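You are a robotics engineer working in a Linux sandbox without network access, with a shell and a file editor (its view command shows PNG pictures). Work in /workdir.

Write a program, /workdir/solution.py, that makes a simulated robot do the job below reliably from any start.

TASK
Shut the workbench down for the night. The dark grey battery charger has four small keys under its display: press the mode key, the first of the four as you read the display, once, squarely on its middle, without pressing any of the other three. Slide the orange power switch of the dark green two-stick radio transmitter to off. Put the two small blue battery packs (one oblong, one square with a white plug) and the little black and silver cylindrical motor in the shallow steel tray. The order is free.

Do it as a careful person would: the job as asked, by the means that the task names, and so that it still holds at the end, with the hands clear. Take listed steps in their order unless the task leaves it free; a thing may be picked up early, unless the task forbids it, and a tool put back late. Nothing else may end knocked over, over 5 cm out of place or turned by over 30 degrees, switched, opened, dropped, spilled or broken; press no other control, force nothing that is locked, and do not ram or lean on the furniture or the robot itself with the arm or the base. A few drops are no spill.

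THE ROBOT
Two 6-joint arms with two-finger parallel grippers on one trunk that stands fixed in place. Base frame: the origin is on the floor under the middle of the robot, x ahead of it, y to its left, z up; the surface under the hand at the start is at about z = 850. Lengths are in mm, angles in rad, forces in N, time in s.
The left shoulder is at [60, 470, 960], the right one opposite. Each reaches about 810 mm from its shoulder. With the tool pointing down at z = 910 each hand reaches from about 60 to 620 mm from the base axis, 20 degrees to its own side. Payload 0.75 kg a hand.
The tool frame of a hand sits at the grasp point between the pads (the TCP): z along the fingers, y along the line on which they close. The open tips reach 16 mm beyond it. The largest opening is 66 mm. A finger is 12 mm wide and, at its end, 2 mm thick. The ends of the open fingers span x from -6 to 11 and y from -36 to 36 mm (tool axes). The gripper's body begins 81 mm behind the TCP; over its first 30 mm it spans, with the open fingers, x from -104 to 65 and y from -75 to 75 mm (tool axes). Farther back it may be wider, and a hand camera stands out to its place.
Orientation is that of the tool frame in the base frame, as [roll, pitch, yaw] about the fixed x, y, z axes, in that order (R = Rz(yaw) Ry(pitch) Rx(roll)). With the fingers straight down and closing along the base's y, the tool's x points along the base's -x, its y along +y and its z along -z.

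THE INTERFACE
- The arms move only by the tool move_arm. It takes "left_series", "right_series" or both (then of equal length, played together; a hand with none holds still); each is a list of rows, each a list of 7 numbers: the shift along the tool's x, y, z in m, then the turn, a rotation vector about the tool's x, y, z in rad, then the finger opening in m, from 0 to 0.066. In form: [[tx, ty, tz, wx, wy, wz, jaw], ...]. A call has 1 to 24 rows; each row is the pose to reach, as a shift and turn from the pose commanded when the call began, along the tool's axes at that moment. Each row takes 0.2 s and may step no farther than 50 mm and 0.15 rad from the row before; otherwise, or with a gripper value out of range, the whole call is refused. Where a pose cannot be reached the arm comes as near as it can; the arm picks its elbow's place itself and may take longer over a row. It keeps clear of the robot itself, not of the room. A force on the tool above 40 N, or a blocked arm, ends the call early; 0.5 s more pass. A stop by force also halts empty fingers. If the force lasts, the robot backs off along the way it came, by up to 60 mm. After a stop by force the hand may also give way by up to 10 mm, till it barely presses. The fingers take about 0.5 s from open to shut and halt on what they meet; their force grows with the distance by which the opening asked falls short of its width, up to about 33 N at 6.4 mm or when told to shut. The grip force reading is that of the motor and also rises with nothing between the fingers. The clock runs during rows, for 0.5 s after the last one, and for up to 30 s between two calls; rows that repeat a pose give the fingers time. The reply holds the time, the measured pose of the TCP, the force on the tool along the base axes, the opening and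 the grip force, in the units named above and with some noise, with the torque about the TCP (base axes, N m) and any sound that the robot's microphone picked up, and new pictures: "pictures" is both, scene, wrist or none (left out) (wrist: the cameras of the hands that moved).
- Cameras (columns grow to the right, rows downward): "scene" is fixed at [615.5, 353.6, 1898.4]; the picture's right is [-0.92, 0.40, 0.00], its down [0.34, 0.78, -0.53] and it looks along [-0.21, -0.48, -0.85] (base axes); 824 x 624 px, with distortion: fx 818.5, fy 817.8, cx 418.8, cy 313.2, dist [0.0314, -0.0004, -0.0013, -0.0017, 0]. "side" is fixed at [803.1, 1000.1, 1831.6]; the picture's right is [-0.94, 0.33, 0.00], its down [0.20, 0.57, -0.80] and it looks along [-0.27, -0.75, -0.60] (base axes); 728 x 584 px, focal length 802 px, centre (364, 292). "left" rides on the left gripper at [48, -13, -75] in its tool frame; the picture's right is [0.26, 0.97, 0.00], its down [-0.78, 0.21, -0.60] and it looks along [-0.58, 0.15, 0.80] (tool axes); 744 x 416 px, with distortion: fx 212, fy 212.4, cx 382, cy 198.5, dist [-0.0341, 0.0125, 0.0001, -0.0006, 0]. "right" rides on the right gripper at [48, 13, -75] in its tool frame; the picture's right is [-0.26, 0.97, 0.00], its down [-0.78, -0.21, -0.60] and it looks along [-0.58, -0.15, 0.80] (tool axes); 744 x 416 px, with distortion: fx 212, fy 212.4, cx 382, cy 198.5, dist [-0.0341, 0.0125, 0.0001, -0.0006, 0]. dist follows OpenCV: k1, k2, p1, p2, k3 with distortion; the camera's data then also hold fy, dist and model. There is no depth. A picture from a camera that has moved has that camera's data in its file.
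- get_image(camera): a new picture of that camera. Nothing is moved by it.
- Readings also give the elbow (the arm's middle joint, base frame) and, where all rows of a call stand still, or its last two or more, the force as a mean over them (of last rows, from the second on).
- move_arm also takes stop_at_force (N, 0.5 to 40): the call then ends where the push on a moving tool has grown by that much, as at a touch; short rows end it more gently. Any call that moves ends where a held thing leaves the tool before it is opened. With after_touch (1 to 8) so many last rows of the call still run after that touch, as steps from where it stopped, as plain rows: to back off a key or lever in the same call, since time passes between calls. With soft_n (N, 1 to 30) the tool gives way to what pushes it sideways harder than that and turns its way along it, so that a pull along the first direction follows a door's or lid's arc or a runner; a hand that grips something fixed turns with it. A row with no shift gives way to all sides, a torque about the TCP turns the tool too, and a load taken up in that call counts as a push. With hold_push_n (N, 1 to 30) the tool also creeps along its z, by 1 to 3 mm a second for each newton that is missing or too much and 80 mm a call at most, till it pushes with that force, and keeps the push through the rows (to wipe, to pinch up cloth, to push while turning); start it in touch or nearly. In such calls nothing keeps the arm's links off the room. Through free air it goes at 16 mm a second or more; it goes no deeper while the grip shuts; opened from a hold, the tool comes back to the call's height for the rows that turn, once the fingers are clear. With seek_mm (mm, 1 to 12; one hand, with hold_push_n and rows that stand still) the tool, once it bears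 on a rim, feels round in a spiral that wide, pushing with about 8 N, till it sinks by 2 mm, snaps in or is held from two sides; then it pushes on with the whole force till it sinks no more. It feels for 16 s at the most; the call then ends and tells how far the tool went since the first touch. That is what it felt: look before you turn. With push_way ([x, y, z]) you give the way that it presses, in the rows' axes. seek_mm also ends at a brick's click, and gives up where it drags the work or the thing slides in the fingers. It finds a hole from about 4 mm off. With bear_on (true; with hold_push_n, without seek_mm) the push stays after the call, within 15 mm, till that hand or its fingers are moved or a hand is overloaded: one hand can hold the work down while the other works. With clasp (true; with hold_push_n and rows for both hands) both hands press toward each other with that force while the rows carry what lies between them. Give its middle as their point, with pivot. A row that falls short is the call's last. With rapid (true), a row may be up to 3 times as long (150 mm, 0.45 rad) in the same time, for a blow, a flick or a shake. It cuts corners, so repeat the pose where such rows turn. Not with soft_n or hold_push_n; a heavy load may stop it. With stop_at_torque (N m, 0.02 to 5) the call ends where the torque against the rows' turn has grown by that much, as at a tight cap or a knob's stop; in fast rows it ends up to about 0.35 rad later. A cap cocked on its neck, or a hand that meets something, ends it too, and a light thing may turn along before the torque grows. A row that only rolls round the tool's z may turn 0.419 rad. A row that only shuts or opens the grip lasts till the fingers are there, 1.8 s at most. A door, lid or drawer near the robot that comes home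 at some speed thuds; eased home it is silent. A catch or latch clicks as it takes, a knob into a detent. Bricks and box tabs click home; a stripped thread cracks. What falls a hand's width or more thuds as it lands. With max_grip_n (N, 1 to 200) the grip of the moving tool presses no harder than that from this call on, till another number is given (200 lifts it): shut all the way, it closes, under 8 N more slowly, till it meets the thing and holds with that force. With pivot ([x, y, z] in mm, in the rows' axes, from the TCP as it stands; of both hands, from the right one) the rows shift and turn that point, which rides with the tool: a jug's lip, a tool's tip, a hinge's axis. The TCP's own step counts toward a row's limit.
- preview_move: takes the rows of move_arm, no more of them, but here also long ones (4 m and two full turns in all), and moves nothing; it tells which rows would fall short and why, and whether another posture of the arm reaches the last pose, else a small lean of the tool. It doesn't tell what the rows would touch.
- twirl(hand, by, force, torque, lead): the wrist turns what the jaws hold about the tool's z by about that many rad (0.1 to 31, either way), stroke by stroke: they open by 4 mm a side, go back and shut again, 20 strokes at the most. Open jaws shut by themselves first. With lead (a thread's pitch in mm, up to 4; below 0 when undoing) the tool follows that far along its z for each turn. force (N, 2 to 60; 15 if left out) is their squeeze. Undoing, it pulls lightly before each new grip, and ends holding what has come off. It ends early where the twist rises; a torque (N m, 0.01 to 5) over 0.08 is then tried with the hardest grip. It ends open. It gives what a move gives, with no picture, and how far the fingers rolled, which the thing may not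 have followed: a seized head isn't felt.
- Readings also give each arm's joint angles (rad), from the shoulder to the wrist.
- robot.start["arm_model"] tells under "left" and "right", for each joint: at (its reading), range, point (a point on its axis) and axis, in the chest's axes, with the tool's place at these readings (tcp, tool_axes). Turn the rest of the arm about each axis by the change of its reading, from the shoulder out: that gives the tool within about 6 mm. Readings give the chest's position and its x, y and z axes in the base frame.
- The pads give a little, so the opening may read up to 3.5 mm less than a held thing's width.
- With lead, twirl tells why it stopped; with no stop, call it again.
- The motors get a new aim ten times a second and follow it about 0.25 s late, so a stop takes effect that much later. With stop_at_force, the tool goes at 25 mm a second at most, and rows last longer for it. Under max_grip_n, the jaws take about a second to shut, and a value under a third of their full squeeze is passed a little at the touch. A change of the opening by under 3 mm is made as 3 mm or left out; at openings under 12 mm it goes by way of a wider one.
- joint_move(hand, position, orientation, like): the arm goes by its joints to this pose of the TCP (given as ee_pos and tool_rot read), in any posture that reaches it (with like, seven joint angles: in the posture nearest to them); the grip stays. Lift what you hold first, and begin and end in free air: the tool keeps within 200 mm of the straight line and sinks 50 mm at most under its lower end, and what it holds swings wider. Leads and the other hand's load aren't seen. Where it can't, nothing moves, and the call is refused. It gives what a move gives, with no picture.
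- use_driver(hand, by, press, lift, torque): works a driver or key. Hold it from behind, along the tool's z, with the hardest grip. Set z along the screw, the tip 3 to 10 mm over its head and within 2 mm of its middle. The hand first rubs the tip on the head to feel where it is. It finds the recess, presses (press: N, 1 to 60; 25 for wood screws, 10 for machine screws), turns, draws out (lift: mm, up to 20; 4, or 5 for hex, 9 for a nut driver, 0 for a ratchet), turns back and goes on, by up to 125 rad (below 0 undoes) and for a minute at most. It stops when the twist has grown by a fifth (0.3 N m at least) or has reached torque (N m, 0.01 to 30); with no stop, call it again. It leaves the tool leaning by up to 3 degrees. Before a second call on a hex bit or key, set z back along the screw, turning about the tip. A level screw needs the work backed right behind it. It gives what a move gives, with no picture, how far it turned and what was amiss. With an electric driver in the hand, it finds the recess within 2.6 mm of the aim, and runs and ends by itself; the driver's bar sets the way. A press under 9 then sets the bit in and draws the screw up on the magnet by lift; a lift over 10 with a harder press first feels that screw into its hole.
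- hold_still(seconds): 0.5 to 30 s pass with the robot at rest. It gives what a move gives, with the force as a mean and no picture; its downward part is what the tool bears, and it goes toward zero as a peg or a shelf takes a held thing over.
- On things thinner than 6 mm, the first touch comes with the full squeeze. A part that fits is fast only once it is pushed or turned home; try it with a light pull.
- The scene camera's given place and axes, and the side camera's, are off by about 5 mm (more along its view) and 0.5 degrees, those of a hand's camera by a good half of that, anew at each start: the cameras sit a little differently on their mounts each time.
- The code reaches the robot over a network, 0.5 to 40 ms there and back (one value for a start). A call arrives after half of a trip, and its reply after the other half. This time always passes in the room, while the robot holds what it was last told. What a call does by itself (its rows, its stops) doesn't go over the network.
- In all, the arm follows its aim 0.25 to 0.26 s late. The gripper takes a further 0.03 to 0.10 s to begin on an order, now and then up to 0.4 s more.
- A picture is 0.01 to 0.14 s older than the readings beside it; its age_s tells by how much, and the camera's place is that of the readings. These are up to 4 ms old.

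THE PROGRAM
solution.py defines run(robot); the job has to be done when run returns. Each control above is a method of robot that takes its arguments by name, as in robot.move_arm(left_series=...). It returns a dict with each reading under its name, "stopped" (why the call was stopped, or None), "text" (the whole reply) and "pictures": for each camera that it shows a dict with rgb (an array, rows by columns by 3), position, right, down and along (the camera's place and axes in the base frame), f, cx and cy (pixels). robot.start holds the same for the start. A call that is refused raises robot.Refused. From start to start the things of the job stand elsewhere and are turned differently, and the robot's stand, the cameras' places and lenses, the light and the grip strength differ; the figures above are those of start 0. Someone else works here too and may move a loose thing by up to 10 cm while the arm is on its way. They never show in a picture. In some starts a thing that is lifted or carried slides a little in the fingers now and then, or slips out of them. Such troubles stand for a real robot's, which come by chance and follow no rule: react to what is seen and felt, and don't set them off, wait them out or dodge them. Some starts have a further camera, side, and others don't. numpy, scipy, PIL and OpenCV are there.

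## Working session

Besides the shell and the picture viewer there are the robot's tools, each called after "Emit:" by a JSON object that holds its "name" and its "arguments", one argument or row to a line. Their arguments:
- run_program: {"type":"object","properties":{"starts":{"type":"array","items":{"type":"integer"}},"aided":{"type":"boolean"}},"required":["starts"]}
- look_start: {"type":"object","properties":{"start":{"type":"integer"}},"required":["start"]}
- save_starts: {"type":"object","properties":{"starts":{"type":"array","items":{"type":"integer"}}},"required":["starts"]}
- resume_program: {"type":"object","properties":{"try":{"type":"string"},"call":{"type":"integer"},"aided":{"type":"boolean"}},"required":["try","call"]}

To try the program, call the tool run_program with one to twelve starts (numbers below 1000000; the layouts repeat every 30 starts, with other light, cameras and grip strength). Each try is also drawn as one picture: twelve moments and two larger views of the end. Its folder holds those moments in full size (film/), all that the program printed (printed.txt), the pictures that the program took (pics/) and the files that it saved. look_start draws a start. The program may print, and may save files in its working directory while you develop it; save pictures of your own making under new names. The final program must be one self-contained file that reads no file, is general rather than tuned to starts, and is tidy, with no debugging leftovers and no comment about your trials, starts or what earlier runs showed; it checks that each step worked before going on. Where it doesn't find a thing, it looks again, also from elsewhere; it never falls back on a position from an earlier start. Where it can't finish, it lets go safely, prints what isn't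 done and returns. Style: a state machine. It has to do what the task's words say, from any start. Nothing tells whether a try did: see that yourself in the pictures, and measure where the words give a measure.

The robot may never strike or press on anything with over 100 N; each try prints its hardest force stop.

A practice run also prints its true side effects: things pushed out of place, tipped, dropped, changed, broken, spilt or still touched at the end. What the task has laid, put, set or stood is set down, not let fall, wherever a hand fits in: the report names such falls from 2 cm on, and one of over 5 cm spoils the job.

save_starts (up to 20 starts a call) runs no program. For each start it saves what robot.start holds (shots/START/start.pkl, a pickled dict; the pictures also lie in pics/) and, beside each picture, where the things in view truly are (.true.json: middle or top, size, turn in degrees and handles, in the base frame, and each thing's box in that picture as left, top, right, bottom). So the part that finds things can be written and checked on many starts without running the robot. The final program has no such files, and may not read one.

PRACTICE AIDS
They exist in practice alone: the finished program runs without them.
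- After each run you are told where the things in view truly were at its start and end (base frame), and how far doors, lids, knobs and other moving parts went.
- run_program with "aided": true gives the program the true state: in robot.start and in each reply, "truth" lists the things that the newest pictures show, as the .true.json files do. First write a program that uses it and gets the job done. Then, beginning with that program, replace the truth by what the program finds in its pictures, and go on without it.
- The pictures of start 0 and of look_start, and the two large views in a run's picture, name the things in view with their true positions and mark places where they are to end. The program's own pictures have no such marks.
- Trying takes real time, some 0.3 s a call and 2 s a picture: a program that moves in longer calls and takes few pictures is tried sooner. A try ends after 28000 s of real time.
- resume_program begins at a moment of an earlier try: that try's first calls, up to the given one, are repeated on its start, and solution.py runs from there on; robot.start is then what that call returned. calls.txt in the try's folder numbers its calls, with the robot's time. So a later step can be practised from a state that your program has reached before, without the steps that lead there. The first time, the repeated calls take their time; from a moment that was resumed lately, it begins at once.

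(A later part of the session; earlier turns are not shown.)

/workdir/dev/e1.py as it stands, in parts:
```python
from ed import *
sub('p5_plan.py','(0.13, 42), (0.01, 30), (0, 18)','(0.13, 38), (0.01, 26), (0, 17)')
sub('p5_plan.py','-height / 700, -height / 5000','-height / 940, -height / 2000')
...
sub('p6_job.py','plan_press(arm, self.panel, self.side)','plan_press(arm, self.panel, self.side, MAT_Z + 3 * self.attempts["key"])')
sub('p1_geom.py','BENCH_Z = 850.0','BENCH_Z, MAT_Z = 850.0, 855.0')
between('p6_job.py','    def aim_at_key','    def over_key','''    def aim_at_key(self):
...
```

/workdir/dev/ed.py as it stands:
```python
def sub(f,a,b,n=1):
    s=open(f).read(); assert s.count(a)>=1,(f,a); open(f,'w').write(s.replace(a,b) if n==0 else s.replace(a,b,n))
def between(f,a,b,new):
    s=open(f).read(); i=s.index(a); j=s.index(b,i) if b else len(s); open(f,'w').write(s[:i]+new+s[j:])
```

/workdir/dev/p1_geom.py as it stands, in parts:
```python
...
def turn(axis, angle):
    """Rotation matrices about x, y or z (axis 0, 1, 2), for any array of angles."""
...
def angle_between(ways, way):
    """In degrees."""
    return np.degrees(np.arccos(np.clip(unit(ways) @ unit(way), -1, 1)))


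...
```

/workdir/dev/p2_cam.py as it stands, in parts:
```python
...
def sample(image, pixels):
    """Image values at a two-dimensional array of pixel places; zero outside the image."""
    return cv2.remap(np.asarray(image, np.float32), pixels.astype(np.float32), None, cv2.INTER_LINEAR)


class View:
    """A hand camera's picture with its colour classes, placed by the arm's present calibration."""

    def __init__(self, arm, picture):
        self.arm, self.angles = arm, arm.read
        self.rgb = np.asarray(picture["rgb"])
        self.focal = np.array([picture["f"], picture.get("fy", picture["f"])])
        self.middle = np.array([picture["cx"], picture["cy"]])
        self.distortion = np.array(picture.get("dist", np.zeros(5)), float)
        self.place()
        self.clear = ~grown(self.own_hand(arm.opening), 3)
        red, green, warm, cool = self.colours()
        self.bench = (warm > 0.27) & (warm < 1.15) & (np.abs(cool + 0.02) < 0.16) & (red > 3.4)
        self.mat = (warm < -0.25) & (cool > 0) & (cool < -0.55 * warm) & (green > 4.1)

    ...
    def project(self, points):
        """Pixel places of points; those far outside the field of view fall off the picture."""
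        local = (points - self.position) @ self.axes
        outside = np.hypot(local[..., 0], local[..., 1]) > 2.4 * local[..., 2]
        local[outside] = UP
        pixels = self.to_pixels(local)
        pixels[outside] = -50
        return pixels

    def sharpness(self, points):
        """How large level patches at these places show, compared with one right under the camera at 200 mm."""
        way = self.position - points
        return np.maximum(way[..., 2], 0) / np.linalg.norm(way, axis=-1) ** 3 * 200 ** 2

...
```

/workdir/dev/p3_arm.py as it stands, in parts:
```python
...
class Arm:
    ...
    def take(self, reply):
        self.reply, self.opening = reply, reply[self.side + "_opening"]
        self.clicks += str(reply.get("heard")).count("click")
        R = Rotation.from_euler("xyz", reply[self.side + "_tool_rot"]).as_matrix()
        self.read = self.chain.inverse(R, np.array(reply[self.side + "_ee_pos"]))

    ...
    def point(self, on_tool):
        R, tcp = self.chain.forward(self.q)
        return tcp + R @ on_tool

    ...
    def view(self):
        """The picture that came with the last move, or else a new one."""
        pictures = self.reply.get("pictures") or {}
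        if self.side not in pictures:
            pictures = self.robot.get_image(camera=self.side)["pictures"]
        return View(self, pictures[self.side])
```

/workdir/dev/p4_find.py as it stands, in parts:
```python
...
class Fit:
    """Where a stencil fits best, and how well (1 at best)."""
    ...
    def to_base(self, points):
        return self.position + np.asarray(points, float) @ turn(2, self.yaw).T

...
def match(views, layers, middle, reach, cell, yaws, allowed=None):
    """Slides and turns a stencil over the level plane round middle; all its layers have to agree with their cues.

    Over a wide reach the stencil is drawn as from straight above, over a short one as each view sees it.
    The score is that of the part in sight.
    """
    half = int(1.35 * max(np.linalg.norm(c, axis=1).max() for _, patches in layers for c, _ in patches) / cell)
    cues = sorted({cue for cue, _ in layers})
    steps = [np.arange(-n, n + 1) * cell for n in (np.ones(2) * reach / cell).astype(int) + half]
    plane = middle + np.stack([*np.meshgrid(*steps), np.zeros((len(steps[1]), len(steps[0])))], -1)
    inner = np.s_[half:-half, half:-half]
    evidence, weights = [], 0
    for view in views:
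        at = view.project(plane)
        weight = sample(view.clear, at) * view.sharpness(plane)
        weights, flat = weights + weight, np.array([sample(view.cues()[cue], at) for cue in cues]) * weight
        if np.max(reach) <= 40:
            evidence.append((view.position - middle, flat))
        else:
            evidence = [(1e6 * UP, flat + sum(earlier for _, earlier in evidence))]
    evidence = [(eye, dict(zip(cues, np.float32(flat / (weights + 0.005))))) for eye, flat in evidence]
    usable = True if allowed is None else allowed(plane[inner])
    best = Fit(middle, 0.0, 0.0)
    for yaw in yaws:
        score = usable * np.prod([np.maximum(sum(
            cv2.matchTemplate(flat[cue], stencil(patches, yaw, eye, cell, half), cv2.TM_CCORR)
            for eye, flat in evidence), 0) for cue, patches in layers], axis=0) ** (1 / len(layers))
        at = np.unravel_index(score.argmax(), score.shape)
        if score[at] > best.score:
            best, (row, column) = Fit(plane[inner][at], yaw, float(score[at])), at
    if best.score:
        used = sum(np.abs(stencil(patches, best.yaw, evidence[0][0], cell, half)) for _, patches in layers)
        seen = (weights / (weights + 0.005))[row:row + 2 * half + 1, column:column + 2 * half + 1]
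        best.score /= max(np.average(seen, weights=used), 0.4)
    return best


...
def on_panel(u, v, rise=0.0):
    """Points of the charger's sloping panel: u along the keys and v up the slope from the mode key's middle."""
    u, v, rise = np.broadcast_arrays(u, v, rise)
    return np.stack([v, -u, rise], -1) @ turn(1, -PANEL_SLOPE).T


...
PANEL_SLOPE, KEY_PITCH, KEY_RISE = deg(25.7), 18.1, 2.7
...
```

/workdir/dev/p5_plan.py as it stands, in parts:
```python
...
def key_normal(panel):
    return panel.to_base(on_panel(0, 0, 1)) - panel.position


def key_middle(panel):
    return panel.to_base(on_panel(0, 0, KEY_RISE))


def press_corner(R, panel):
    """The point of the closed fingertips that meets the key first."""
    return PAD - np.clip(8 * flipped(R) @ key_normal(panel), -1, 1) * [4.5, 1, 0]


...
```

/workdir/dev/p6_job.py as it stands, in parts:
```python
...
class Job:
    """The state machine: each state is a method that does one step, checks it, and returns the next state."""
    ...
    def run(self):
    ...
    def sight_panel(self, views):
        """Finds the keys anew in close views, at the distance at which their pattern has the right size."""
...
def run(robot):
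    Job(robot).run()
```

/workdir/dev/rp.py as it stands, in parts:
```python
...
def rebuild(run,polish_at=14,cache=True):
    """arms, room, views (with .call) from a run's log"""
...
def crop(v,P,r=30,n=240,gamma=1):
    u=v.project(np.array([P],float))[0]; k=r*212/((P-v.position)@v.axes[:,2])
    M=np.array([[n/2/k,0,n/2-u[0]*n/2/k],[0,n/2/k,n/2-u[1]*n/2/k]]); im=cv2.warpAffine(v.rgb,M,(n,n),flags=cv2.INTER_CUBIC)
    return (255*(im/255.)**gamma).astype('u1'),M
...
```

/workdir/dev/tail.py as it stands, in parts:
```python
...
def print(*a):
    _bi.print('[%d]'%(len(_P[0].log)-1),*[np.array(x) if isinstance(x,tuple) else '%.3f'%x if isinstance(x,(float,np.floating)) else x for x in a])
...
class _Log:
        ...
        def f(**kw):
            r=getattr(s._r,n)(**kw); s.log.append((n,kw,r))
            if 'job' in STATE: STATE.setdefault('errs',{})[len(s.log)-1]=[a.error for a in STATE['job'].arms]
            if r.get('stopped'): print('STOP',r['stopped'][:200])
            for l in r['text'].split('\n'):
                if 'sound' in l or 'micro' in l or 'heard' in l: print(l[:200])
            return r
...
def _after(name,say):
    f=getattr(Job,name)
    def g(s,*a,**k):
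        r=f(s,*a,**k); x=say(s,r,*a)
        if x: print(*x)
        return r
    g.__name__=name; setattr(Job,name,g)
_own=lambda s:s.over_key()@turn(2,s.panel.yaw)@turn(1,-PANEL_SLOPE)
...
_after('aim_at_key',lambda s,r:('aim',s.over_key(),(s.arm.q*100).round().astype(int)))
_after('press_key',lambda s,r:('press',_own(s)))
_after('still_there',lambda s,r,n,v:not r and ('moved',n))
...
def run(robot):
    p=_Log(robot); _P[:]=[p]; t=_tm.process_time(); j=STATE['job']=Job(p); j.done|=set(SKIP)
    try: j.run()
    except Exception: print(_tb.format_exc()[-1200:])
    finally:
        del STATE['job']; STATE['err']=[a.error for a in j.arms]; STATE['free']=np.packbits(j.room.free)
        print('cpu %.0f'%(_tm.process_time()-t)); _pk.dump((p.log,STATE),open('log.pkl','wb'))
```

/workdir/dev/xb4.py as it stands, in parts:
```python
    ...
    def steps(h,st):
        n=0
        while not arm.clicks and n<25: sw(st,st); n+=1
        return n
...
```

```bash
cd /workdir/dev; mkdir -p old/v66; cp p[1-6]_*.py old/v66/; cat ed.py; python -c "import numpy,cv2,scipy;print(numpy.__version__,cv2.__version__,scipy.__version__,cv2.getNumThreads())"
cat >> mem.py <<'E'
E
python - <<'E'
import re
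s=open('mem.py').read()
s=s.replace("try: Job(Rb()).run()\nfinally: print(","j=Job(Rb())\ntry: j.run()\nfinally: print(j.fits,j.panel,j.car,sep='\\n'); print(")
s=s.replace("print('import'","np.set_printoptions(precision=2,suppress=True); Fit.__repr__=lambda f:'%s %.1f %.3f'%(f.position,np.degrees(f.yaw),f.score)\nprint('import'")
open('mem.py','w').write(s)
E
OMP_NUM_THREADS=1 python mem.py 066_start60 | tail -4
```

```text
def sub(f,a,b,n=1):
    s=open(f).read(); assert s.count(a)>=1,(f,a); open(f,'w').write(s.replace(a,b) if n==0 else s.replace(a,b,n))
def between(f,a,b,new):
    s=open(f).read(); i=s.index(a); j=s.index(b,i) if b else len(s); open(f,'w').write(s[:i]+new+s[j:])
2.3.5 4.12.0 1.16.1 2
{'tray': [ 420.75 -164.    860.  ] 90.0 0.890, 'transmitter': [437.   66.5 888.5] -0.8 0.483, 'oblong pack': [ 419.25 -126.5   855.  ] 199.0 0.883, 'square pack': [ 413.75 -188.5   855.5 ] 81.0 0.804, 'motor': [ 434.75 -158.5   859.5 ] 9.0 0.646}
[ 760.37 -221.79  883.61] 7.6 0.332
[ 655.5 -339.5  952. ] -0.8 0.461
cpu 81.15400391300001 peak 624.37109375
```

```bash
cd /workdir/dev; python - <<'E'
from ed import *
f='p2_cam.py' if 'class View' in open('p2_cam.py').read() else 'p1_geom.py'
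sub(f,'''        self.focal = np.array([picture["f"], picture.get("fy", picture["f"])])
        self.middle = np.array([picture["cx"], picture["cy"]])
        self.distortion = np.array(picture.get("dist", np.zeros(5)), float)
''','''        self.focal = np.float32([picture["f"], picture.get("fy", picture["f"])])
        self.middle = np.float32([picture["cx"], picture["cy"]])
        self.distortion = np.float32(picture.get("dist", np.zeros(5)))
''')
sub(f,"local = (points - self.position) @ self.axes\n        outside","local = np.subtract(points, self.position, dtype=np.float32) @ np.float32(self.axes)\n        outside")
f='p4_find.py'
sub(f,"plane = middle + np.stack([*np.meshgrid(*steps), np.zeros((len(steps[1]), len(steps[0])))], -1)",
 "plane = np.stack(np.meshgrid(*map(np.float32, map(np.add, [*steps, [0]], middle))), -1)[:, :, 0]")
sub(f,"Fit(plane[inner][at], yaw,","Fit(plane[inner][at].astype(float), yaw,")
sub(f,"weight = sample(view.clear, at) * view.sharpness(plane)","weight = sample(view.clear, at) * view.sharpness(plane)")
f='p2_cam.py' if 'class View' in open('p2_cam.py').read() else 'p1_geom.py'
sub(f,"way = self.position - points\n","way = np.subtract(self.position, points, dtype=np.float32)\n")
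E
OMP_NUM_THREADS=1 python mem.py 066_start60
```

```text
import 101.18359375
log 135.30078125
27 tour cpu 5.1 rss 234 peak 233
27 take_stock cpu 15.8 rss 348 peak 405
27 place_car cpu 1.1 rss 367 peak 428
27 survey cpu 35.4 rss 367 peak 428
28 check_tray cpu 0.9 rss 372 peak 428
29 find_item cpu 0.7 rss 381 peak 443
30 hover cpu 0.9 rss 368 peak 477
35 carry cpu 0.5 rss 372 peak 491
40 check_tray cpu 0.9 rss 378 peak 491
41 find_item cpu 0.7 rss 397 peak 491
42 hover cpu 0.9 rss 375 peak 491
49 carry cpu 0.4 rss 415 peak 491
54 check_tray cpu 1.0 rss 380 peak 491
55 find_item cpu 0.8 rss 400 peak 491
56 hover cpu 0.9 rss 382 peak 491
61 carry cpu 0.4 rss 388 peak 491
66 check_tray cpu 1.2 rss 391 peak 491
69 find_switch cpu 2.6 rss 413 peak 491
84 find_switch cpu 2.1 rss 417 peak 491
86 find_key cpu 6.4 rss 456 peak 491
86 place_car cpu 1.8 rss 430 peak 492
86 plan_key cpu 4.1 rss 430 peak 492
92 sight_panel cpu 2.3 rss 432 peak 492
93 sight_panel cpu 4.3 rss 442 peak 492
93 aim_at_key cpu 6.7 rss 442 peak 492
99 check_tray cpu 1.3 rss 435 peak 492
The workbench is shut down.
{'tray': [ 420.75 -164.    860.  ] 90.0 0.890, 'transmitter': [437.   66.5 888.5] -0.8 0.484, 'oblong pack': [ 419.25 -126.5   855.  ] 199.0 0.884, 'square pack': [ 413.75 -188.5   855.5 ] 81.0 0.805, 'motor': [ 434.75 -158.5   859.5 ] 9.0 0.646}
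[ 760.47 -221.79  883.55] 7.3 0.332
[ 654.5 -338.5  952. ] 0.0 0.464
cpu 70.524732443 peak 491.9140625
```

```bash
cd /workdir/dev; python - <<'E'
from ed import *
f='p4_find.py'
between(f,"    steps = [np.arange(-n","    inner =","""    across, along = (np.arange(-n, n + 1) * cell for n in (np.ones(2) * reach / cell).astype(int) + half)
    plane = np.float32(np.stack(np.broadcast_arrays(across, along[:, None], 0), -1) + middle)
""")
E
grep -n "steps" p4_find.py; for d in ../runs/066_*; do echo $d; grep -E "aim|press|panel" $d/printed.txt; done; cat t8.py | head -40
```

```text
../runs/066_start60
[93] panel [ 760.4 -221.8  883.6] 8 0.33
[93] aim [-0.2  0.6 15.8] [ 50 -31  46 -95  74 -56]
[94] press [ 1.8 -0.5 -0.9]
../runs/066_start63
[135] panel [ 758.  -276.9  881.7] 7 0.34
[137] aim [-0.2 -0.4 13.5] [ 44 -38  58 -97  77 -49]
[138] press [ 1.1 -0.8 -0.8]
../runs/066_start64
[96] panel [ 760.  -267.6  882.7] 9 0.20
[96] aim [ 1.   0.2 15.2] [ 44 -38  58 -97  73 -50]
[97] press [ 3.2 -1.1 -2. ]
../runs/066_start68
[94] panel [ 764.  -202.8  884.4] 9 0.37
[94] aim [-0.5  0.1 10.4] [ 51 -28  40 -90  71 -65]
[95] press [1.7 0.2 0.2]
../runs/066_start69
[93] panel [ 759.  -212.8  880.6] 8 0.39
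[93] aim [-0.5 -0.7 18.7] [ 51 -29  42 -94  77 -57]
[94] press [ 1.  -1.6 -0.8]
../runs/066_start78
../runs/066_start81
[122] panel [ 761.6 -219.7  882.6] 8 0.35
[123] aim [-0.8 -0.3 12.8] [ 49 -33  51 -95  69 -56]
[125] press [ 2.1  0.3 -0.2]
../runs/066_start85
[108] panel [ 765.1 -214.7  883.9] 8 0.19
[111] aim [-0.8 -0.2  8. ] [ 50 -28  42 -91  72 -62]
[112] press [ 0.5 -0.6 -1. ]
from rp import *
def sight(views,panel):
    fit = CHARGER.settle(views, panel)
    ray = unit(fit.position - views[-1].position)
    F=[match(views, CHARGER.layers, fit.position + farther * ray, 1.5, CHARGER.cell, fit.yaw + deg(np.arange(-1, 1.1, 0.5))) for farther in range(-8, 9,2)]
    return max(F,key=lambda f:f.score),' '.join('%2.0f'%(100*f.score) for f in F)
for run in sys.argv[1:]:
    arms,room,V,TT,log,ST=rebuild(run)
    for a,b in zip([e for e in ST['ev'] if e[1]=='aim_at_key'],[e for e in ST['ev'] if e[1]=='leave_key']):
        vs=[v for v in V if a[0]<v.call<=b[0]]; P=Fit(*a[3]['panel']); print(run,P)
        for s in ([vs[0]],[vs[1]],vs): print('   ',*sight(s,P))
```

```bash
cd /workdir/dev; python - <<'E'
from ed import *
sub('tail.py',"_after('press_key',lambda s,r:('press',_own(s)))","_after('press_key',lambda s,r:(s.robot.get_image(camera=s.arm.side),('press',_own(s)))[1])")
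sub('tail.py',"print('cpu %.0f'%(_tm.process_time()-t))","print('cpu %.0f mem %.0f'%(_tm.process_time()-t,__import__('resource').getrusage(0).ru_maxrss/1024))")
E
./mk; OMP_NUM_THREADS=1 python mem.py 066_start60 | tail -4
```

```text
{'tray': [ 420.75 -164.    860.  ] 90.0 0.890, 'transmitter': [437.   66.5 888.5] -0.8 0.484, 'oblong pack': [ 419.25 -126.5   855.  ] 199.0 0.884, 'square pack': [ 413.75 -188.5   855.5 ] 81.0 0.805, 'motor': [ 434.75 -158.5   859.5 ] 9.0 0.646}
[ 760.47 -221.79  883.55] 7.3 0.332
[ 654.5 -338.5  952. ] 0.0 0.464
cpu 73.762057236 peak 494.22265625
```

Emit:
{"name": "run_program", "arguments": {
  "starts": [108,113,91,95,96,97]
}}

```text
start 108: the program ran to its end; ended at 348 s after 112 calls; force stops 0; side effects: none; picture: runs/067_start108/film.png
truly, at the start (base frame, mm): charger mode key middle [809.0, -312.0, 883.0], slid to -0.0 (shut 0.0, open 1.0); radio power switch middle [456.0, 64.0, 892.0], slid to 10.0 (shut 0.0, open 10.0); flat battery pack middle [496.0, -271.0, 856.0], turned -15.0 degrees; steel parts tray top [470.0, -166.0, 852.0], turned -90.0 degrees; small battery pack middle [313.0, -83.0, 855.0], turned 179.0 degrees; brushless motor middle [369.0, -276.0, 858.0], turned -72.0 degrees; charger plus key middle [814.0, -348.0, 883.0], slid to -0.0 (shut 0.0, open 1.0); steel parts tray middle [470.0, -166.0, 860.0], turned -90.0 degrees; steering stick middle [484.0, 18.0, 913.0], turned to 0.0 degrees (shut 0.0, open 25.0); radio transmitter middle [484.0, 64.0, 869.0], turned -90.0 degrees; throttle stick middle [484.0, 110.0, 913.0], turned to -0.0 degrees (shut 0.0, open 25.0); front right wheel middle [631.0, -380.0, 966.0], turned to -0.0 degrees (shut 0.0, open 360.0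); pickup body shell middle [739.0, 355.0, 888.0], turned -90.0 degrees
truly, at the end (base frame, mm): charger mode key middle [809.0, -312.0, 883.0], slid to -0.0 (shut 0.0, open 1.0); radio power switch middle [443.0, 65.0, 892.0], slid to -0.0 (shut 0.0, open 10.0); flat battery pack middle [480.0, -196.0, 858.0], turned -89.0 degrees; steel parts tray top [470.0, -166.0, 852.0], turned -90.0 degrees; small battery pack middle [469.0, -137.0, 857.0], turned 179.0 degrees; brushless motor middle [451.0, -166.0, 860.0], turned -100.0 degrees; charger plus key middle [814.0, -348.0, 883.0], slid to -0.0 (shut 0.0, open 1.0); front left wheel middle [631.0, -482.0, 938.0], turned to -0.0 degrees (shut 0.0, open 360.0)
truly, parts that move: charger mode key slides from 0 (shut) to 1 (open) mm: -0 at the start, -0 to 1.1 on the way, -0 at the end; radio power switch slides from 0 (shut) to 10 (open) mm: 10 at the start, -0 to 10 on the way, -0 at the end; charger plus key slides from 0 (shut) to 1 (open) mm: -0 at the start, -0 to -0 on the way, -0 at the end; steering stick turns from 0 (shut) to 25 (open) degrees: 0 at the start, 0 to 0 on the way, 0 at the end; throttle stick turns from 0 (shut) to 25 (open) degrees: -0 at the start, -0.1 to -0 on the way, -0.1 at the end; front right wheel turns from 0 (shut) to 360 (open) degrees: -0 at the start, -0 to -0 on the way, -0 at the end; front left wheel turns from 0 (shut) to 360 (open) degrees: -0 at the start, -0 to -0 on the way, -0 at the end; charger minus key slides from 0 (shut) to 1 (open) mm: -0 at the start, -0 to -0 on the way, -0 at the end
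[30] moved square pack
[30] square pack: it is no longer where it was
[68] in tray mot 0.63 obl 0.89 squ 0.80
[71] knob [-28.8  -0.1]
[89] knob [-38.2   0.1]
[102] panel [ 816.7 -304.2  880.8] 8 0.27
[103] aim [-0.  -0.  16.2] [ 32 -24  36 -81  54 -98]
[104] heard: click
[105] press [ 3.6 -0.8  0.5]
[110] in tray mot 0.63 obl 0.88 squ 0.82
[112] The workbench is shut down.
[112] cpu 79 mem 508

start 113: the program ran to its end; ended at 331 s after 106 calls; force stops 0; side effects: none; picture: runs/067_start113/film.png
truly, at the start (base frame, mm): charger mode key middle [809.0, -312.0, 883.0], slid to -0.0 (shut 0.0, open 1.0); radio power switch middle [390.0, 130.0, 892.0], slid to 10.0 (shut 0.0, open 10.0); flat battery pack middle [301.0, -251.0, 856.0], turned 25.0 degrees; steel parts tray top [404.0, -100.0, 852.0], turned -90.0 degrees; small battery pack middle [320.0, -60.0, 855.0], turned 166.0 degrees; brushless motor middle [432.0, -285.0, 858.0], turned -80.0 degrees; charger minus key middle [811.0, -330.0, 883.0], slid to -0.0 (shut 0.0, open 1.0); charger plus key middle [814.0, -348.0, 883.0], slid to -0.0 (shut 0.0, open 1.0); charger start key middle [816.0, -365.0, 883.0], slid to -0.0 (shut 0.0, open 1.0); steering stick middle [418.0, 84.0, 913.0], turned to 0.0 degrees (shut 0.0, open 25.0); throttle stick middle [418.0, 176.0, 913.0], turned to -0.0 degrees (shut 0.0, open 25.0); radio transmitter middle [418.0, 130.0, 869.0], turned -90.0 degrees; steel parts tray middle [404.0, -100.0, 860.0], turned -90.0 degrees; cleaning brush middle [564.0, 200.0, 867.0], turned -10.0 degrees; front right wheel middle [631.0, -380.0, 966.0], turned to -0.0 degrees (shut 0.0, open 360.0); right steering knuckle middle [631.0, -390.0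, 963.0], turned to 0.0 degrees (shut 0.0, open 28.0)
truly, at the end (base frame, mm): charger mode key middle [809.0, -312.0, 883.0], slid to -0.0 (shut 0.0, open 1.0); radio power switch middle [379.0, 130.0, 892.0], slid to -0.0 (shut 0.0, open 10.0); flat battery pack middle [397.0, -126.0, 858.0], turned 42.0 degrees; steel parts tray top [404.0, -100.0, 852.0], turned -90.0 degrees; small battery pack middle [410.0, -69.0, 857.0], turned 166.0 degrees; brushless motor middle [416.0, -100.0, 860.0], turned -169.0 degrees; charger minus key middle [811.0, -330.0, 883.0], slid to -0.0 (shut 0.0, open 1.0); charger plus key middle [814.0, -348.0, 883.0], slid to -0.0 (shut 0.0, open 1.0); charger start key middle [816.0, -365.0, 883.0], slid to -0.0 (shut 0.0, open 1.0); steering tie rod middle [616.0, -432.0, 957.0], turned to -0.0 degrees (shut 0.0, open 30.0); front left wheel middle [631.0, -482.0, 938.0], turned to -0.0 degrees (shut 0.0, open 360.0)
truly, parts that move: charger mode key slides from 0 (shut) to 1 (open) mm: -0 at the start, -0 to 1.2 on the way, -0 at the end; radio power switch slides from 0 (shut) to 10 (open) mm: 10 at the start, -0 to 10 on the way, -0 at the end; charger minus key slides from 0 (shut) to 1 (open) mm: -0 at the start, -0 to -0 on the way, -0 at the end; charger plus key slides from 0 (shut) to 1 (open) mm: -0 at the start, -0 to -0 on the way, -0 at the end; charger start key slides from 0 (shut) to 1 (open) mm: -0 at the start, -0 to -0 on the way, -0 at the end; steering stick turns from 0 (shut) to 25 (open) degrees: 0 at the start, 0 to 0 on the way, 0 at the end; throttle stick turns from 0 (shut) to 25 (open) degrees: -0 at the start, -0 to -0 on the way, 0 at the end; front right wheel turns from 0 (shut) to 360 (open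) degrees: -0 at the start, -0 to -0 on the way, -0 at the end
[68] in tray mot 0.61 obl 0.89 squ 0.82
[71] knob [-28.5   0.5]
[87] knob [-38.    0.2]
[96] panel [ 810.4 -316.8  880.6] 8 0.39
[97] aim [-0.5 -0.2 12. ] [ 31 -27  40 -78  58 -80]
[98] heard: click
[99] press [ 0.5  0.3 -0.3]
[104] in tray mot 0.60 obl 0.89 squ 0.83
[106] The workbench is shut down.
[106] cpu 77 mem 504

start 91: the program ran to its end; ended at 345 s after 112 calls; force stops 0; side effects: none; picture: runs/067_start91/film.png
truly, at the start (base frame, mm): charger mode key middle [758.0, -312.0, 883.0], slid to -0.0 (shut 0.0, open 1.0); radio power switch middle [459.0, 130.0, 892.0], slid to 10.0 (shut 0.0, open 10.0); flat battery pack middle [398.0, -284.0, 856.0], turned -27.0 degrees; steel parts tray top [473.0, -100.0, 852.0], turned -90.0 degrees; small battery pack middle [291.0, -55.0, 855.0], turned -169.0 degrees; brushless motor middle [437.0, -210.0, 858.0], turned -122.0 degrees; charger minus key middle [761.0, -330.0, 883.0], slid to -0.0 (shut 0.0, open 1.0); charger plus key middle [764.0, -348.0, 883.0], slid to -0.0 (shut 0.0, open 1.0); charger start key middle [766.0, -366.0, 883.0], slid to -0.0 (shut 0.0, open 1.0); steering stick middle [487.0, 84.0, 913.0], turned to 0.0 degrees (shut 0.0, open 25.0); throttle stick middle [487.0, 176.0, 913.0], turned to -0.0 degrees (shut 0.0, open 25.0); radio transmitter middle [487.0, 130.0, 869.0], turned -90.0 degrees; steel parts tray middle [473.0, -100.0, 860.0], turned -90.0 degrees
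truly, at the end (base frame, mm): charger mode key middle [758.0, -312.0, 883.0], slid to -0.0 (shut 0.0, open 1.0); radio power switch middle [445.0, 130.0, 892.0], slid to -0.0 (shut 0.0, open 10.0); flat battery pack middle [473.0, -127.0, 858.0], turned -41.0 degrees; steel parts tray top [473.0, -100.0, 852.0], turned -90.0 degrees; small battery pack middle [466.0, -70.0, 857.0], turned -169.0 degrees; brushless motor middle [491.0, -101.0, 860.0], turned -33.0 degrees; charger minus key middle [761.0, -330.0, 883.0], slid to -0.0 (shut 0.0, open 1.0); charger plus key middle [764.0, -348.0, 883.0], slid to -0.0 (shut 0.0, open 1.0); charger start key middle [766.0, -366.0, 883.0], slid to -0.0 (shut 0.0, open 1.0); front left wheel middle [581.0, -482.0, 938.0], turned to -0.0 degrees (shut 0.0, open 360.0); front right wheel middle [581.0, -380.0, 966.0], turned to -0.0 degrees (shut 0.0, open 360.0); motor lead middle [592.0, -537.0, 856.0], turned -90.0 degrees
truly, parts that move: charger mode key slides from 0 (shut) to 1 (open) mm: -0 at the start, -0 to 1.2 on the way, -0 at the end; radio power switch slides from 0 (shut) to 10 (open) mm: 10 at the start, -0 to 10 on the way, -0 at the end; charger minus key slides from 0 (shut) to 1 (open) mm: -0 at the start, -0 to -0 on the way, -0 at the end; charger plus key slides from 0 (shut) to 1 (open) mm: -0 at the start, -0 to -0 on the way, -0 at the end; charger start key slides from 0 (shut) to 1 (open) mm: -0 at the start, -0 to -0 on the way, -0 at the end; steering stick turns from 0 (shut) to 25 (open) degrees: 0 at the start, 0 to 0 on the way, -0 at the end; throttle stick turns from 0 (shut) to 25 (open) degrees: -0 at the start, -0 to -0 on the way, 0 at the end; front left wheel turns from 0 (shut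) to 360 (open) degrees: -0 at the start, -0 to -0 on the way, -0 at the end
[72] in tray obl 0.88 mot 0.61 squ 0.80
[75] knob [-28.5   0.2]
[90] knob [-37.5   0.8]
[103] panel [ 764.7 -317.1  884. ] 7 0.31
[103] aim [-0.8 -0.1 16.3] [ 40 -37  56 -98  83 -45]
[104] heard: click
[105] press [-1.1 -2.1 -1.2]
[110] in tray obl 0.86 mot 0.61 squ 0.81
[112] The workbench is shut down.
[112] cpu 79 mem 504

start 95: the program ran to its end; ended at 350 s after 116 calls; force stops 0; side effects: none; picture: runs/067_start95/film.png
truly, at the start (base frame, mm): charger mode key middle [759.0, -312.0, 883.0], slid to -0.0 (shut 0.0, open 1.0); radio power switch middle [500.0, 130.0, 892.0], slid to 10.0 (shut 0.0, open 10.0); flat battery pack middle [367.0, -134.0, 856.0], turned -28.0 degrees; steel parts tray top [514.0, -100.0, 852.0], turned -90.0 degrees; small battery pack middle [319.0, 63.0, 855.0], turned -155.0 degrees; brushless motor middle [414.0, -335.0, 858.0], turned -30.0 degrees; charger minus key middle [761.0, -330.0, 883.0], slid to -0.0 (shut 0.0, open 1.0); charger plus key middle [764.0, -348.0, 883.0], slid to -0.0 (shut 0.0, open 1.0); charger start key middle [766.0, -365.0, 883.0], slid to -0.0 (shut 0.0, open 1.0); steering stick middle [528.0, 84.0, 913.0], turned to 0.0 degrees (shut 0.0, open 25.0); throttle stick middle [528.0, 176.0, 913.0], turned to -0.0 degrees (shut 0.0, open 25.0); radio transmitter middle [528.0, 130.0, 869.0], turned -90.0 degrees; steel parts tray middle [514.0, -100.0, 860.0], turned -90.0 degrees; front left wheel middle [581.0, -482.0, 938.0], turned to -0.0 degrees (shut 0.0, open 360.0)
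truly, at the end (base frame, mm): charger mode key middle [759.0, -312.0, 883.0], slid to -0.0 (shut 0.0, open 1.0); radio power switch middle [487.0, 130.0, 892.0], slid to -0.0 (shut 0.0, open 10.0); flat battery pack middle [511.0, -129.0, 858.0], turned -88.0 degrees; steel parts tray top [514.0, -100.0, 852.0], turned -90.0 degrees; small battery pack middle [510.0, -64.0, 857.0], turned -155.0 degrees; brushless motor middle [520.0, -95.0, 860.0], turned -31.0 degrees; charger minus key middle [761.0, -330.0, 883.0], slid to -0.0 (shut 0.0, open 1.0); charger plus key middle [764.0, -348.0, 883.0], slid to -0.0 (shut 0.0, open 1.0); charger start key middle [766.0, -365.0, 883.0], slid to -0.0 (shut 0.0, open 1.0); front left wheel middle [581.0, -482.0, 938.0], turned to -0.0 degrees (shut 0.0, open 360.0); front right wheel middle [581.0, -380.0, 966.0], turned to -0.0 degrees (shut 0.0, open 360.0); charge lead socket middle [594.0, -584.0, 857.0], turned 49.0 degrees; motor lead middle [593.0, -537.0, 856.0], turned -90.0 degrees
truly, parts that move: charger mode key slides from 0 (shut) to 1 (open) mm: -0 at the start, -0 to 1.2 on the way, -0 at the end; radio power switch slides from 0 (shut) to 10 (open) mm: 10 at the start, -0 to 10 on the way, -0 at the end; charger minus key slides from 0 (shut) to 1 (open) mm: -0 at the start, -0 to -0 on the way, -0 at the end; charger plus key slides from 0 (shut) to 1 (open) mm: -0 at the start, -0 to -0 on the way, -0 at the end; charger start key slides from 0 (shut) to 1 (open) mm: -0 at the start, -0 to -0 on the way, -0 at the end; steering stick turns from 0 (shut) to 25 (open) degrees: 0 at the start, 0 to 0 on the way, -0 at the end; throttle stick turns from 0 (shut) to 25 (open) degrees: -0 at the start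, -0 to -0 on the way, -0 at the end; front left wheel turns from 0 (shut) to 360 (open) degrees: -0 at the start, -0 to -0 on the way, -0 at the end
[77] in tray obl 0.87 mot 0.61 squ 0.82
[79] knob [-28.    0.8]
[93] knob [-37.8   0.2]
[106] panel [ 760.2 -312.9  879.6] 8 0.30
[107] aim [-0.8 -0.2 16. ] [ 39 -41  63 -94  78 -32]
[108] heard: click
[109] press [-0.1  0.1 -2.3]
[115] in tray obl 0.87 mot 0.61 squ 0.81
[116] The workbench is shut down.
[116] cpu 78 mem 504

start 96: the program ran to its end; ended at 331 s after 110 calls; force stops 0; side effects: none; picture: runs/067_start96/film.png
truly, at the start (base frame, mm): charger mode key middle [759.0, -312.0, 883.0], slid to -0.0 (shut 0.0, open 1.0); radio power switch middle [443.0, 130.0, 892.0], slid to 10.0 (shut 0.0, open 10.0); flat battery pack middle [294.0, -20.0, 856.0], turned -168.0 degrees; steel parts tray top [457.0, -100.0, 852.0], turned -90.0 degrees; small battery pack middle [341.0, -82.0, 855.0], turned -161.0 degrees; brushless motor middle [522.0, -330.0, 858.0], turned -11.0 degrees; charger minus key middle [761.0, -330.0, 883.0], slid to -0.0 (shut 0.0, open 1.0); charger plus key middle [764.0, -348.0, 883.0], slid to -0.0 (shut 0.0, open 1.0); charger start key middle [766.0, -365.0, 883.0], slid to -0.0 (shut 0.0, open 1.0); throttle stick middle [471.0, 176.0, 913.0], turned to -0.0 degrees (shut 0.0, open 25.0); pickup body shell middle [689.0, 355.0, 888.0], turned -90.0 degrees; radio transmitter middle [471.0, 130.0, 869.0], turned -90.0 degrees; cleaning brush middle [617.0, 200.0, 867.0], turned -10.0 degrees; steering stick middle [471.0, 84.0, 913.0], turned to 0.0 degrees (shut 0.0, open 25.0)
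truly, at the end (base frame, mm): charger mode key middle [759.0, -312.0, 883.0], slid to -0.0 (shut 0.0, open 1.0); radio power switch middle [430.0, 131.0, 892.0], slid to -0.0 (shut 0.0, open 10.0); flat battery pack middle [459.0, -129.0, 858.0], turned -92.0 degrees; steel parts tray top [457.0, -100.0, 852.0], turned -90.0 degrees; small battery pack middle [446.0, -70.0, 857.0], turned -176.0 degrees; brushless motor middle [474.0, -96.0, 860.0], turned 122.0 degrees; charger minus key middle [761.0, -330.0, 883.0], slid to -0.0 (shut 0.0, open 1.0); charger plus key middle [764.0, -348.0, 883.0], slid to -0.0 (shut 0.0, open 1.0); charger start key middle [766.0, -365.0, 883.0], slid to -0.0 (shut 0.0, open 1.0); front left wheel middle [581.0, -482.0, 938.0], turned to -0.0 degrees (shut 0.0, open 360.0); front right wheel middle [581.0, -380.0, 966.0], turned to -0.0 degrees (shut 0.0, open 360.0); charge lead socket middle [594.0, -584.0, 857.0], turned 49.0 degrees; motor lead middle [593.0, -537.0, 856.0], turned -90.0 degrees
truly, parts that move: charger mode key slides from 0 (shut) to 1 (open) mm: -0 at the start, -0 to 1.2 on the way, -0 at the end; radio power switch slides from 0 (shut) to 10 (open) mm: 10 at the start, -0 to 10 on the way, -0 at the end; charger minus key slides from 0 (shut) to 1 (open) mm: -0 at the start, -0 to -0 on the way, -0 at the end; charger plus key slides from 0 (shut) to 1 (open) mm: -0 at the start, -0 to -0 on the way, -0 at the end; charger start key slides from 0 (shut) to 1 (open) mm: -0 at the start, -0 to -0 on the way, -0 at the end; throttle stick turns from 0 (shut) to 25 (open) degrees: -0 at the start, -0 to -0 on the way, -0 at the end; steering stick turns from 0 (shut) to 25 (open) degrees: 0 at the start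, 0 to 0 on the way, 0 at the end; front left wheel turns from 0 (shut) to 360 (open) degrees: -0 at the start, -0 to -0 on the way, -0 at the end
[71] in tray squ 0.80 obl 0.86 mot 0.60
[74] knob [-28.8   0.2]
[88] knob [-38.5   0. ]
[101] panel [ 763.9 -311.5  882.9] 9 0.24
[101] aim [-0.2 -0.1 15.1] [ 39 -38  55 -92  82 -34]
[102] heard: click
[103] press [ 2. -1. -0.]
[108] in tray squ 0.79 obl 0.88 mot 0.59
[110] The workbench is shut down.
[110] cpu 78 mem 504

start 97: the program ran to its end; ended at 329 s after 104 calls; force stops 0; side effects: none; picture: runs/067_start97/film.png
truly, at the start (base frame, mm): charger mode key middle [759.0, -262.0, 883.0], slid to -0.0 (shut 0.0, open 1.0); radio power switch middle [406.0, 81.0, 892.0], slid to 10.0 (shut 0.0, open 10.0); flat battery pack middle [248.0, -234.0, 856.0], turned -110.0 degrees; steel parts tray top [420.0, -149.0, 852.0], turned -90.0 degrees; small battery pack middle [307.0, -65.0, 855.0], turned -99.0 degrees; brushless motor middle [415.0, -324.0, 858.0], turned 115.0 degrees; charger minus key middle [761.0, -280.0, 883.0], slid to -0.0 (shut 0.0, open 1.0); charger plus key middle [764.0, -298.0, 883.0], slid to -0.0 (shut 0.0, open 1.0); charger start key middle [766.0, -315.0, 883.0], slid to -0.0 (shut 0.0, open 1.0); steering stick middle [434.0, 35.0, 913.0], turned to 0.0 degrees (shut 0.0, open 25.0); throttle stick middle [434.0, 127.0, 913.0], turned to -0.0 degrees (shut 0.0, open 25.0); radio transmitter middle [434.0, 81.0, 869.0], turned -90.0 degrees; steel parts tray middle [420.0, -149.0, 860.0], turned -90.0 degrees; front right wheel middle [581.0, -330.0, 966.0], turned to -0.0 degrees (shut 0.0, open 360.0); right steering knuckle middle [581.0, -340.0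, 963.0], turned to 0.0 degrees (shut 0.0, open 28.0); front left wheel middle [581.0, -432.0, 938.0], turned to -0.0 degrees (shut 0.0, open 360.0)
truly, at the end (base frame, mm): charger mode key middle [759.0, -262.0, 883.0], slid to -0.0 (shut 0.0, open 1.0); radio power switch middle [394.0, 81.0, 892.0], slid to -0.0 (shut 0.0, open 10.0); flat battery pack middle [420.0, -175.0, 858.0], turned -110.0 degrees; steel parts tray top [420.0, -149.0, 852.0], turned -90.0 degrees; small battery pack middle [415.0, -119.0, 857.0], turned -174.0 degrees; brushless motor middle [432.0, -144.0, 860.0], turned -170.0 degrees; charger minus key middle [761.0, -280.0, 883.0], slid to -0.0 (shut 0.0, open 1.0); charger plus key middle [764.0, -298.0, 883.0], slid to -0.0 (shut 0.0, open 1.0); charger start key middle [766.0, -315.0, 883.0], slid to -0.0 (shut 0.0, open 1.0); front left wheel middle [581.0, -432.0, 938.0], turned to -0.0 degrees (shut 0.0, open 360.0); charge lead socket middle [594.0, -534.0, 857.0], turned 49.0 degrees; right steering knuckle middle [581.0, -340.0, 963.0], turned to 0.0 degrees (shut 0.0, open 28.0); motor lead middle [593.0, -487.0, 856.0], turned -90.0 degrees
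truly, parts that move: charger mode key slides from 0 (shut) to 1 (open) mm: -0 at the start, -0 to 1.2 on the way, -0 at the end; radio power switch slides from 0 (shut) to 10 (open) mm: 10 at the start, -0 to 10 on the way, -0 at the end; charger minus key slides from 0 (shut) to 1 (open) mm: -0 at the start, -0 to -0 on the way, -0 at the end; charger plus key slides from 0 (shut) to 1 (open) mm: -0 at the start, -0 to -0 on the way, -0 at the end; charger start key slides from 0 (shut) to 1 (open) mm: -0 at the start, -0 to -0 on the way, -0 at the end; steering stick turns from 0 (shut) to 25 (open) degrees: 0 at the start, 0 to 0 on the way, 0 at the end; throttle stick turns from 0 (shut) to 25 (open) degrees: -0 at the start, -0 to -0 on the way, 0 at the end; front right wheel turns from 0 (shut) to 360 (open) degrees: -0 at the start, -0 to -0 on the way, -0 at the end
[68] in tray mot 0.54 obl 0.89 squ 0.79
[69] knob [-28.   0.]
[87] knob [-38.2   0. ]
[95] panel [ 759.2 -259.2  881.9] 8 0.24
[95] aim [-0.4  0.4 15.1] [ 46 -38  57 -95  74 -36]
[96] heard: click
[97] press [ 0.3 -0.6 -2.2]
[102] in tray mot 0.54 obl 0.88 squ 0.81
[104] The workbench is shut down.
[104] cpu 78 mem 501
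```

```bash
cd /workdir/dev; cat > u1.py <<'E'
from rp import *
ims=[]
for run in sys.argv[1:]:
    arms,room,V,TT,log,ST=rebuild(run)
    for b in [e for e in ST['ev'] if e[1]=='leave_key']:
        if log[b[0]][0]!='get_image': continue
        arm=arms['right']; arm.take(log[b[0]-1][2]); arm.error=b[3]['err'][0]
        v=View(arm,log[b[0]][2]['pictures']['right']); P=Fit(*b[3]['panel']); R=b[3]['plan']
        class J: panel=P
        Job.sight_panel(J,[v]); Q=J.panel
        own=lambda F:(arm.point(press_corner(R,F))-key_middle(F))@turn(2,F.yaw)@turn(1,-PANEL_SLOPE)
        print(run,'read',own(P),'seen',own(Q),'%.2f'%Q.score,'corner',press_corner(R,P),'angle',angle_between(R[:,2],-key_normal(P)).round())
        im,M=crop(v,key_middle(Q),22,400,0.6)
        for p,c in ((key_middle(Q),(255,0,0)),(arm.point(press_corner(R,Q)),(0,255,0))):
            u=M@np.r_[v.project(p[None])[0],1]; cv2.circle(im,tuple(u.astype(int)),3,c,-1)
        ims.append(im)
while len(ims)%3: ims.append(ims[0]*0)
cv2.imwrite('out/z.png',np.vstack([np.hstack(ims[i:i+3]) for i in range(0,len(ims),3)])[:,:,::-1])
E
python u1.py $(cd ../runs; ls -d 067_*)
```

```text
067_start108 read [ 3.6 -0.8  0.5] seen [-1.3  3.3  6.9] 0.10 corner [-1.5  1.  16. ] angle 38.0
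067_start113 read [ 0.5  0.3 -0.3] seen [-1.7  0.8  1.9] 0.16 corner [-1.5  1.  16. ] angle 36.0
067_start91 read [-1.1 -2.1 -1.2] seen [12.3 11.1 -6.6] 0.06 corner [-1.5  1.  16. ] angle 38.0
067_start95 read [-0.1  0.1 -2.3] seen [-0.5  1.  -1.1] 0.13 corner [-1.5  1.  16. ] angle 35.0
067_start96 read [ 2. -1. -0.] seen [ 1.6 -0.6  0.4] 0.16 corner [-1.5  1.  16. ] angle 36.0
067_start97 read [ 0.3 -0.6 -2.2] seen [-0.2  0.6 -0.7] 0.14 corner [-1.5  1.  16. ] angle 35.0
```

View /workdir/dev/out/z.png

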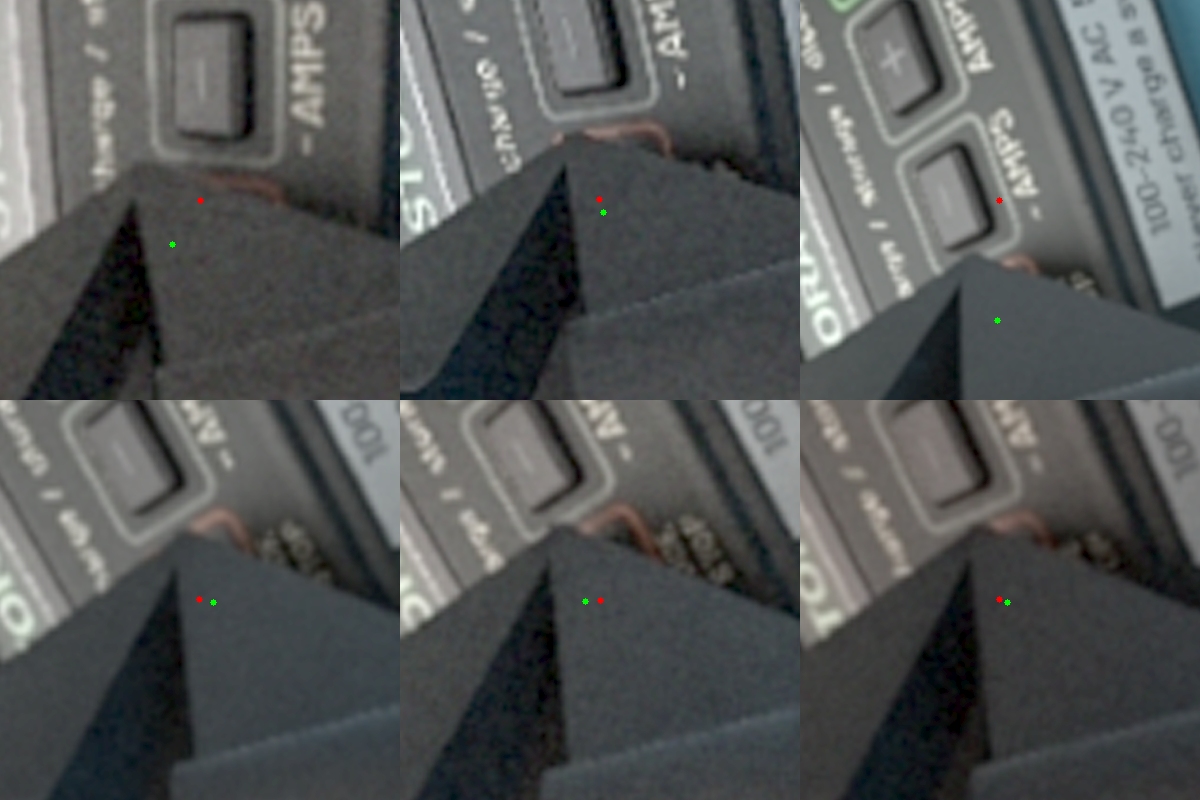

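```bash
cd /workdir/dev; grep -n "key_middle" p*_*.py tail.py; python - <<'E'
from ed import *
sub('p5_plan.py','''def key_middle(panel):
    return panel.to_base(on_panel(0, 0, KEY_RISE))
''','''def key_middle(panel):
    """The aim for the mode key's middle: a little short of it, since the soft arm creeps up the slope as it presses."""
    return panel.to_base(on_panel(0, -1.2, KEY_RISE))
''')
sub('tail.py',"_after('press_key',lambda s,r:(s.robot.get_image(camera=s.arm.side),('press',_own(s)))[1])","_after('press_key',lambda s,r:('press',_own(s)-[1.2,0,0]))")
E
awk 'length>120' p[1-6]_*.py; ./mk
```

```text
p5_plan.py:174:def key_middle(panel):
p5_plan.py:185:    return key_middle(panel) - np.einsum("...ij,...j->...i", R, press_corner(R, panel))
p6_job.py:368:        return self.arm.point(press_corner(self.plan, self.panel)) - key_middle(self.panel)
p6_job.py:371:        self.arm.nudge(self.plan, press_corner(self.plan, self.panel), key_middle(self.panel) + offset, **options)
```

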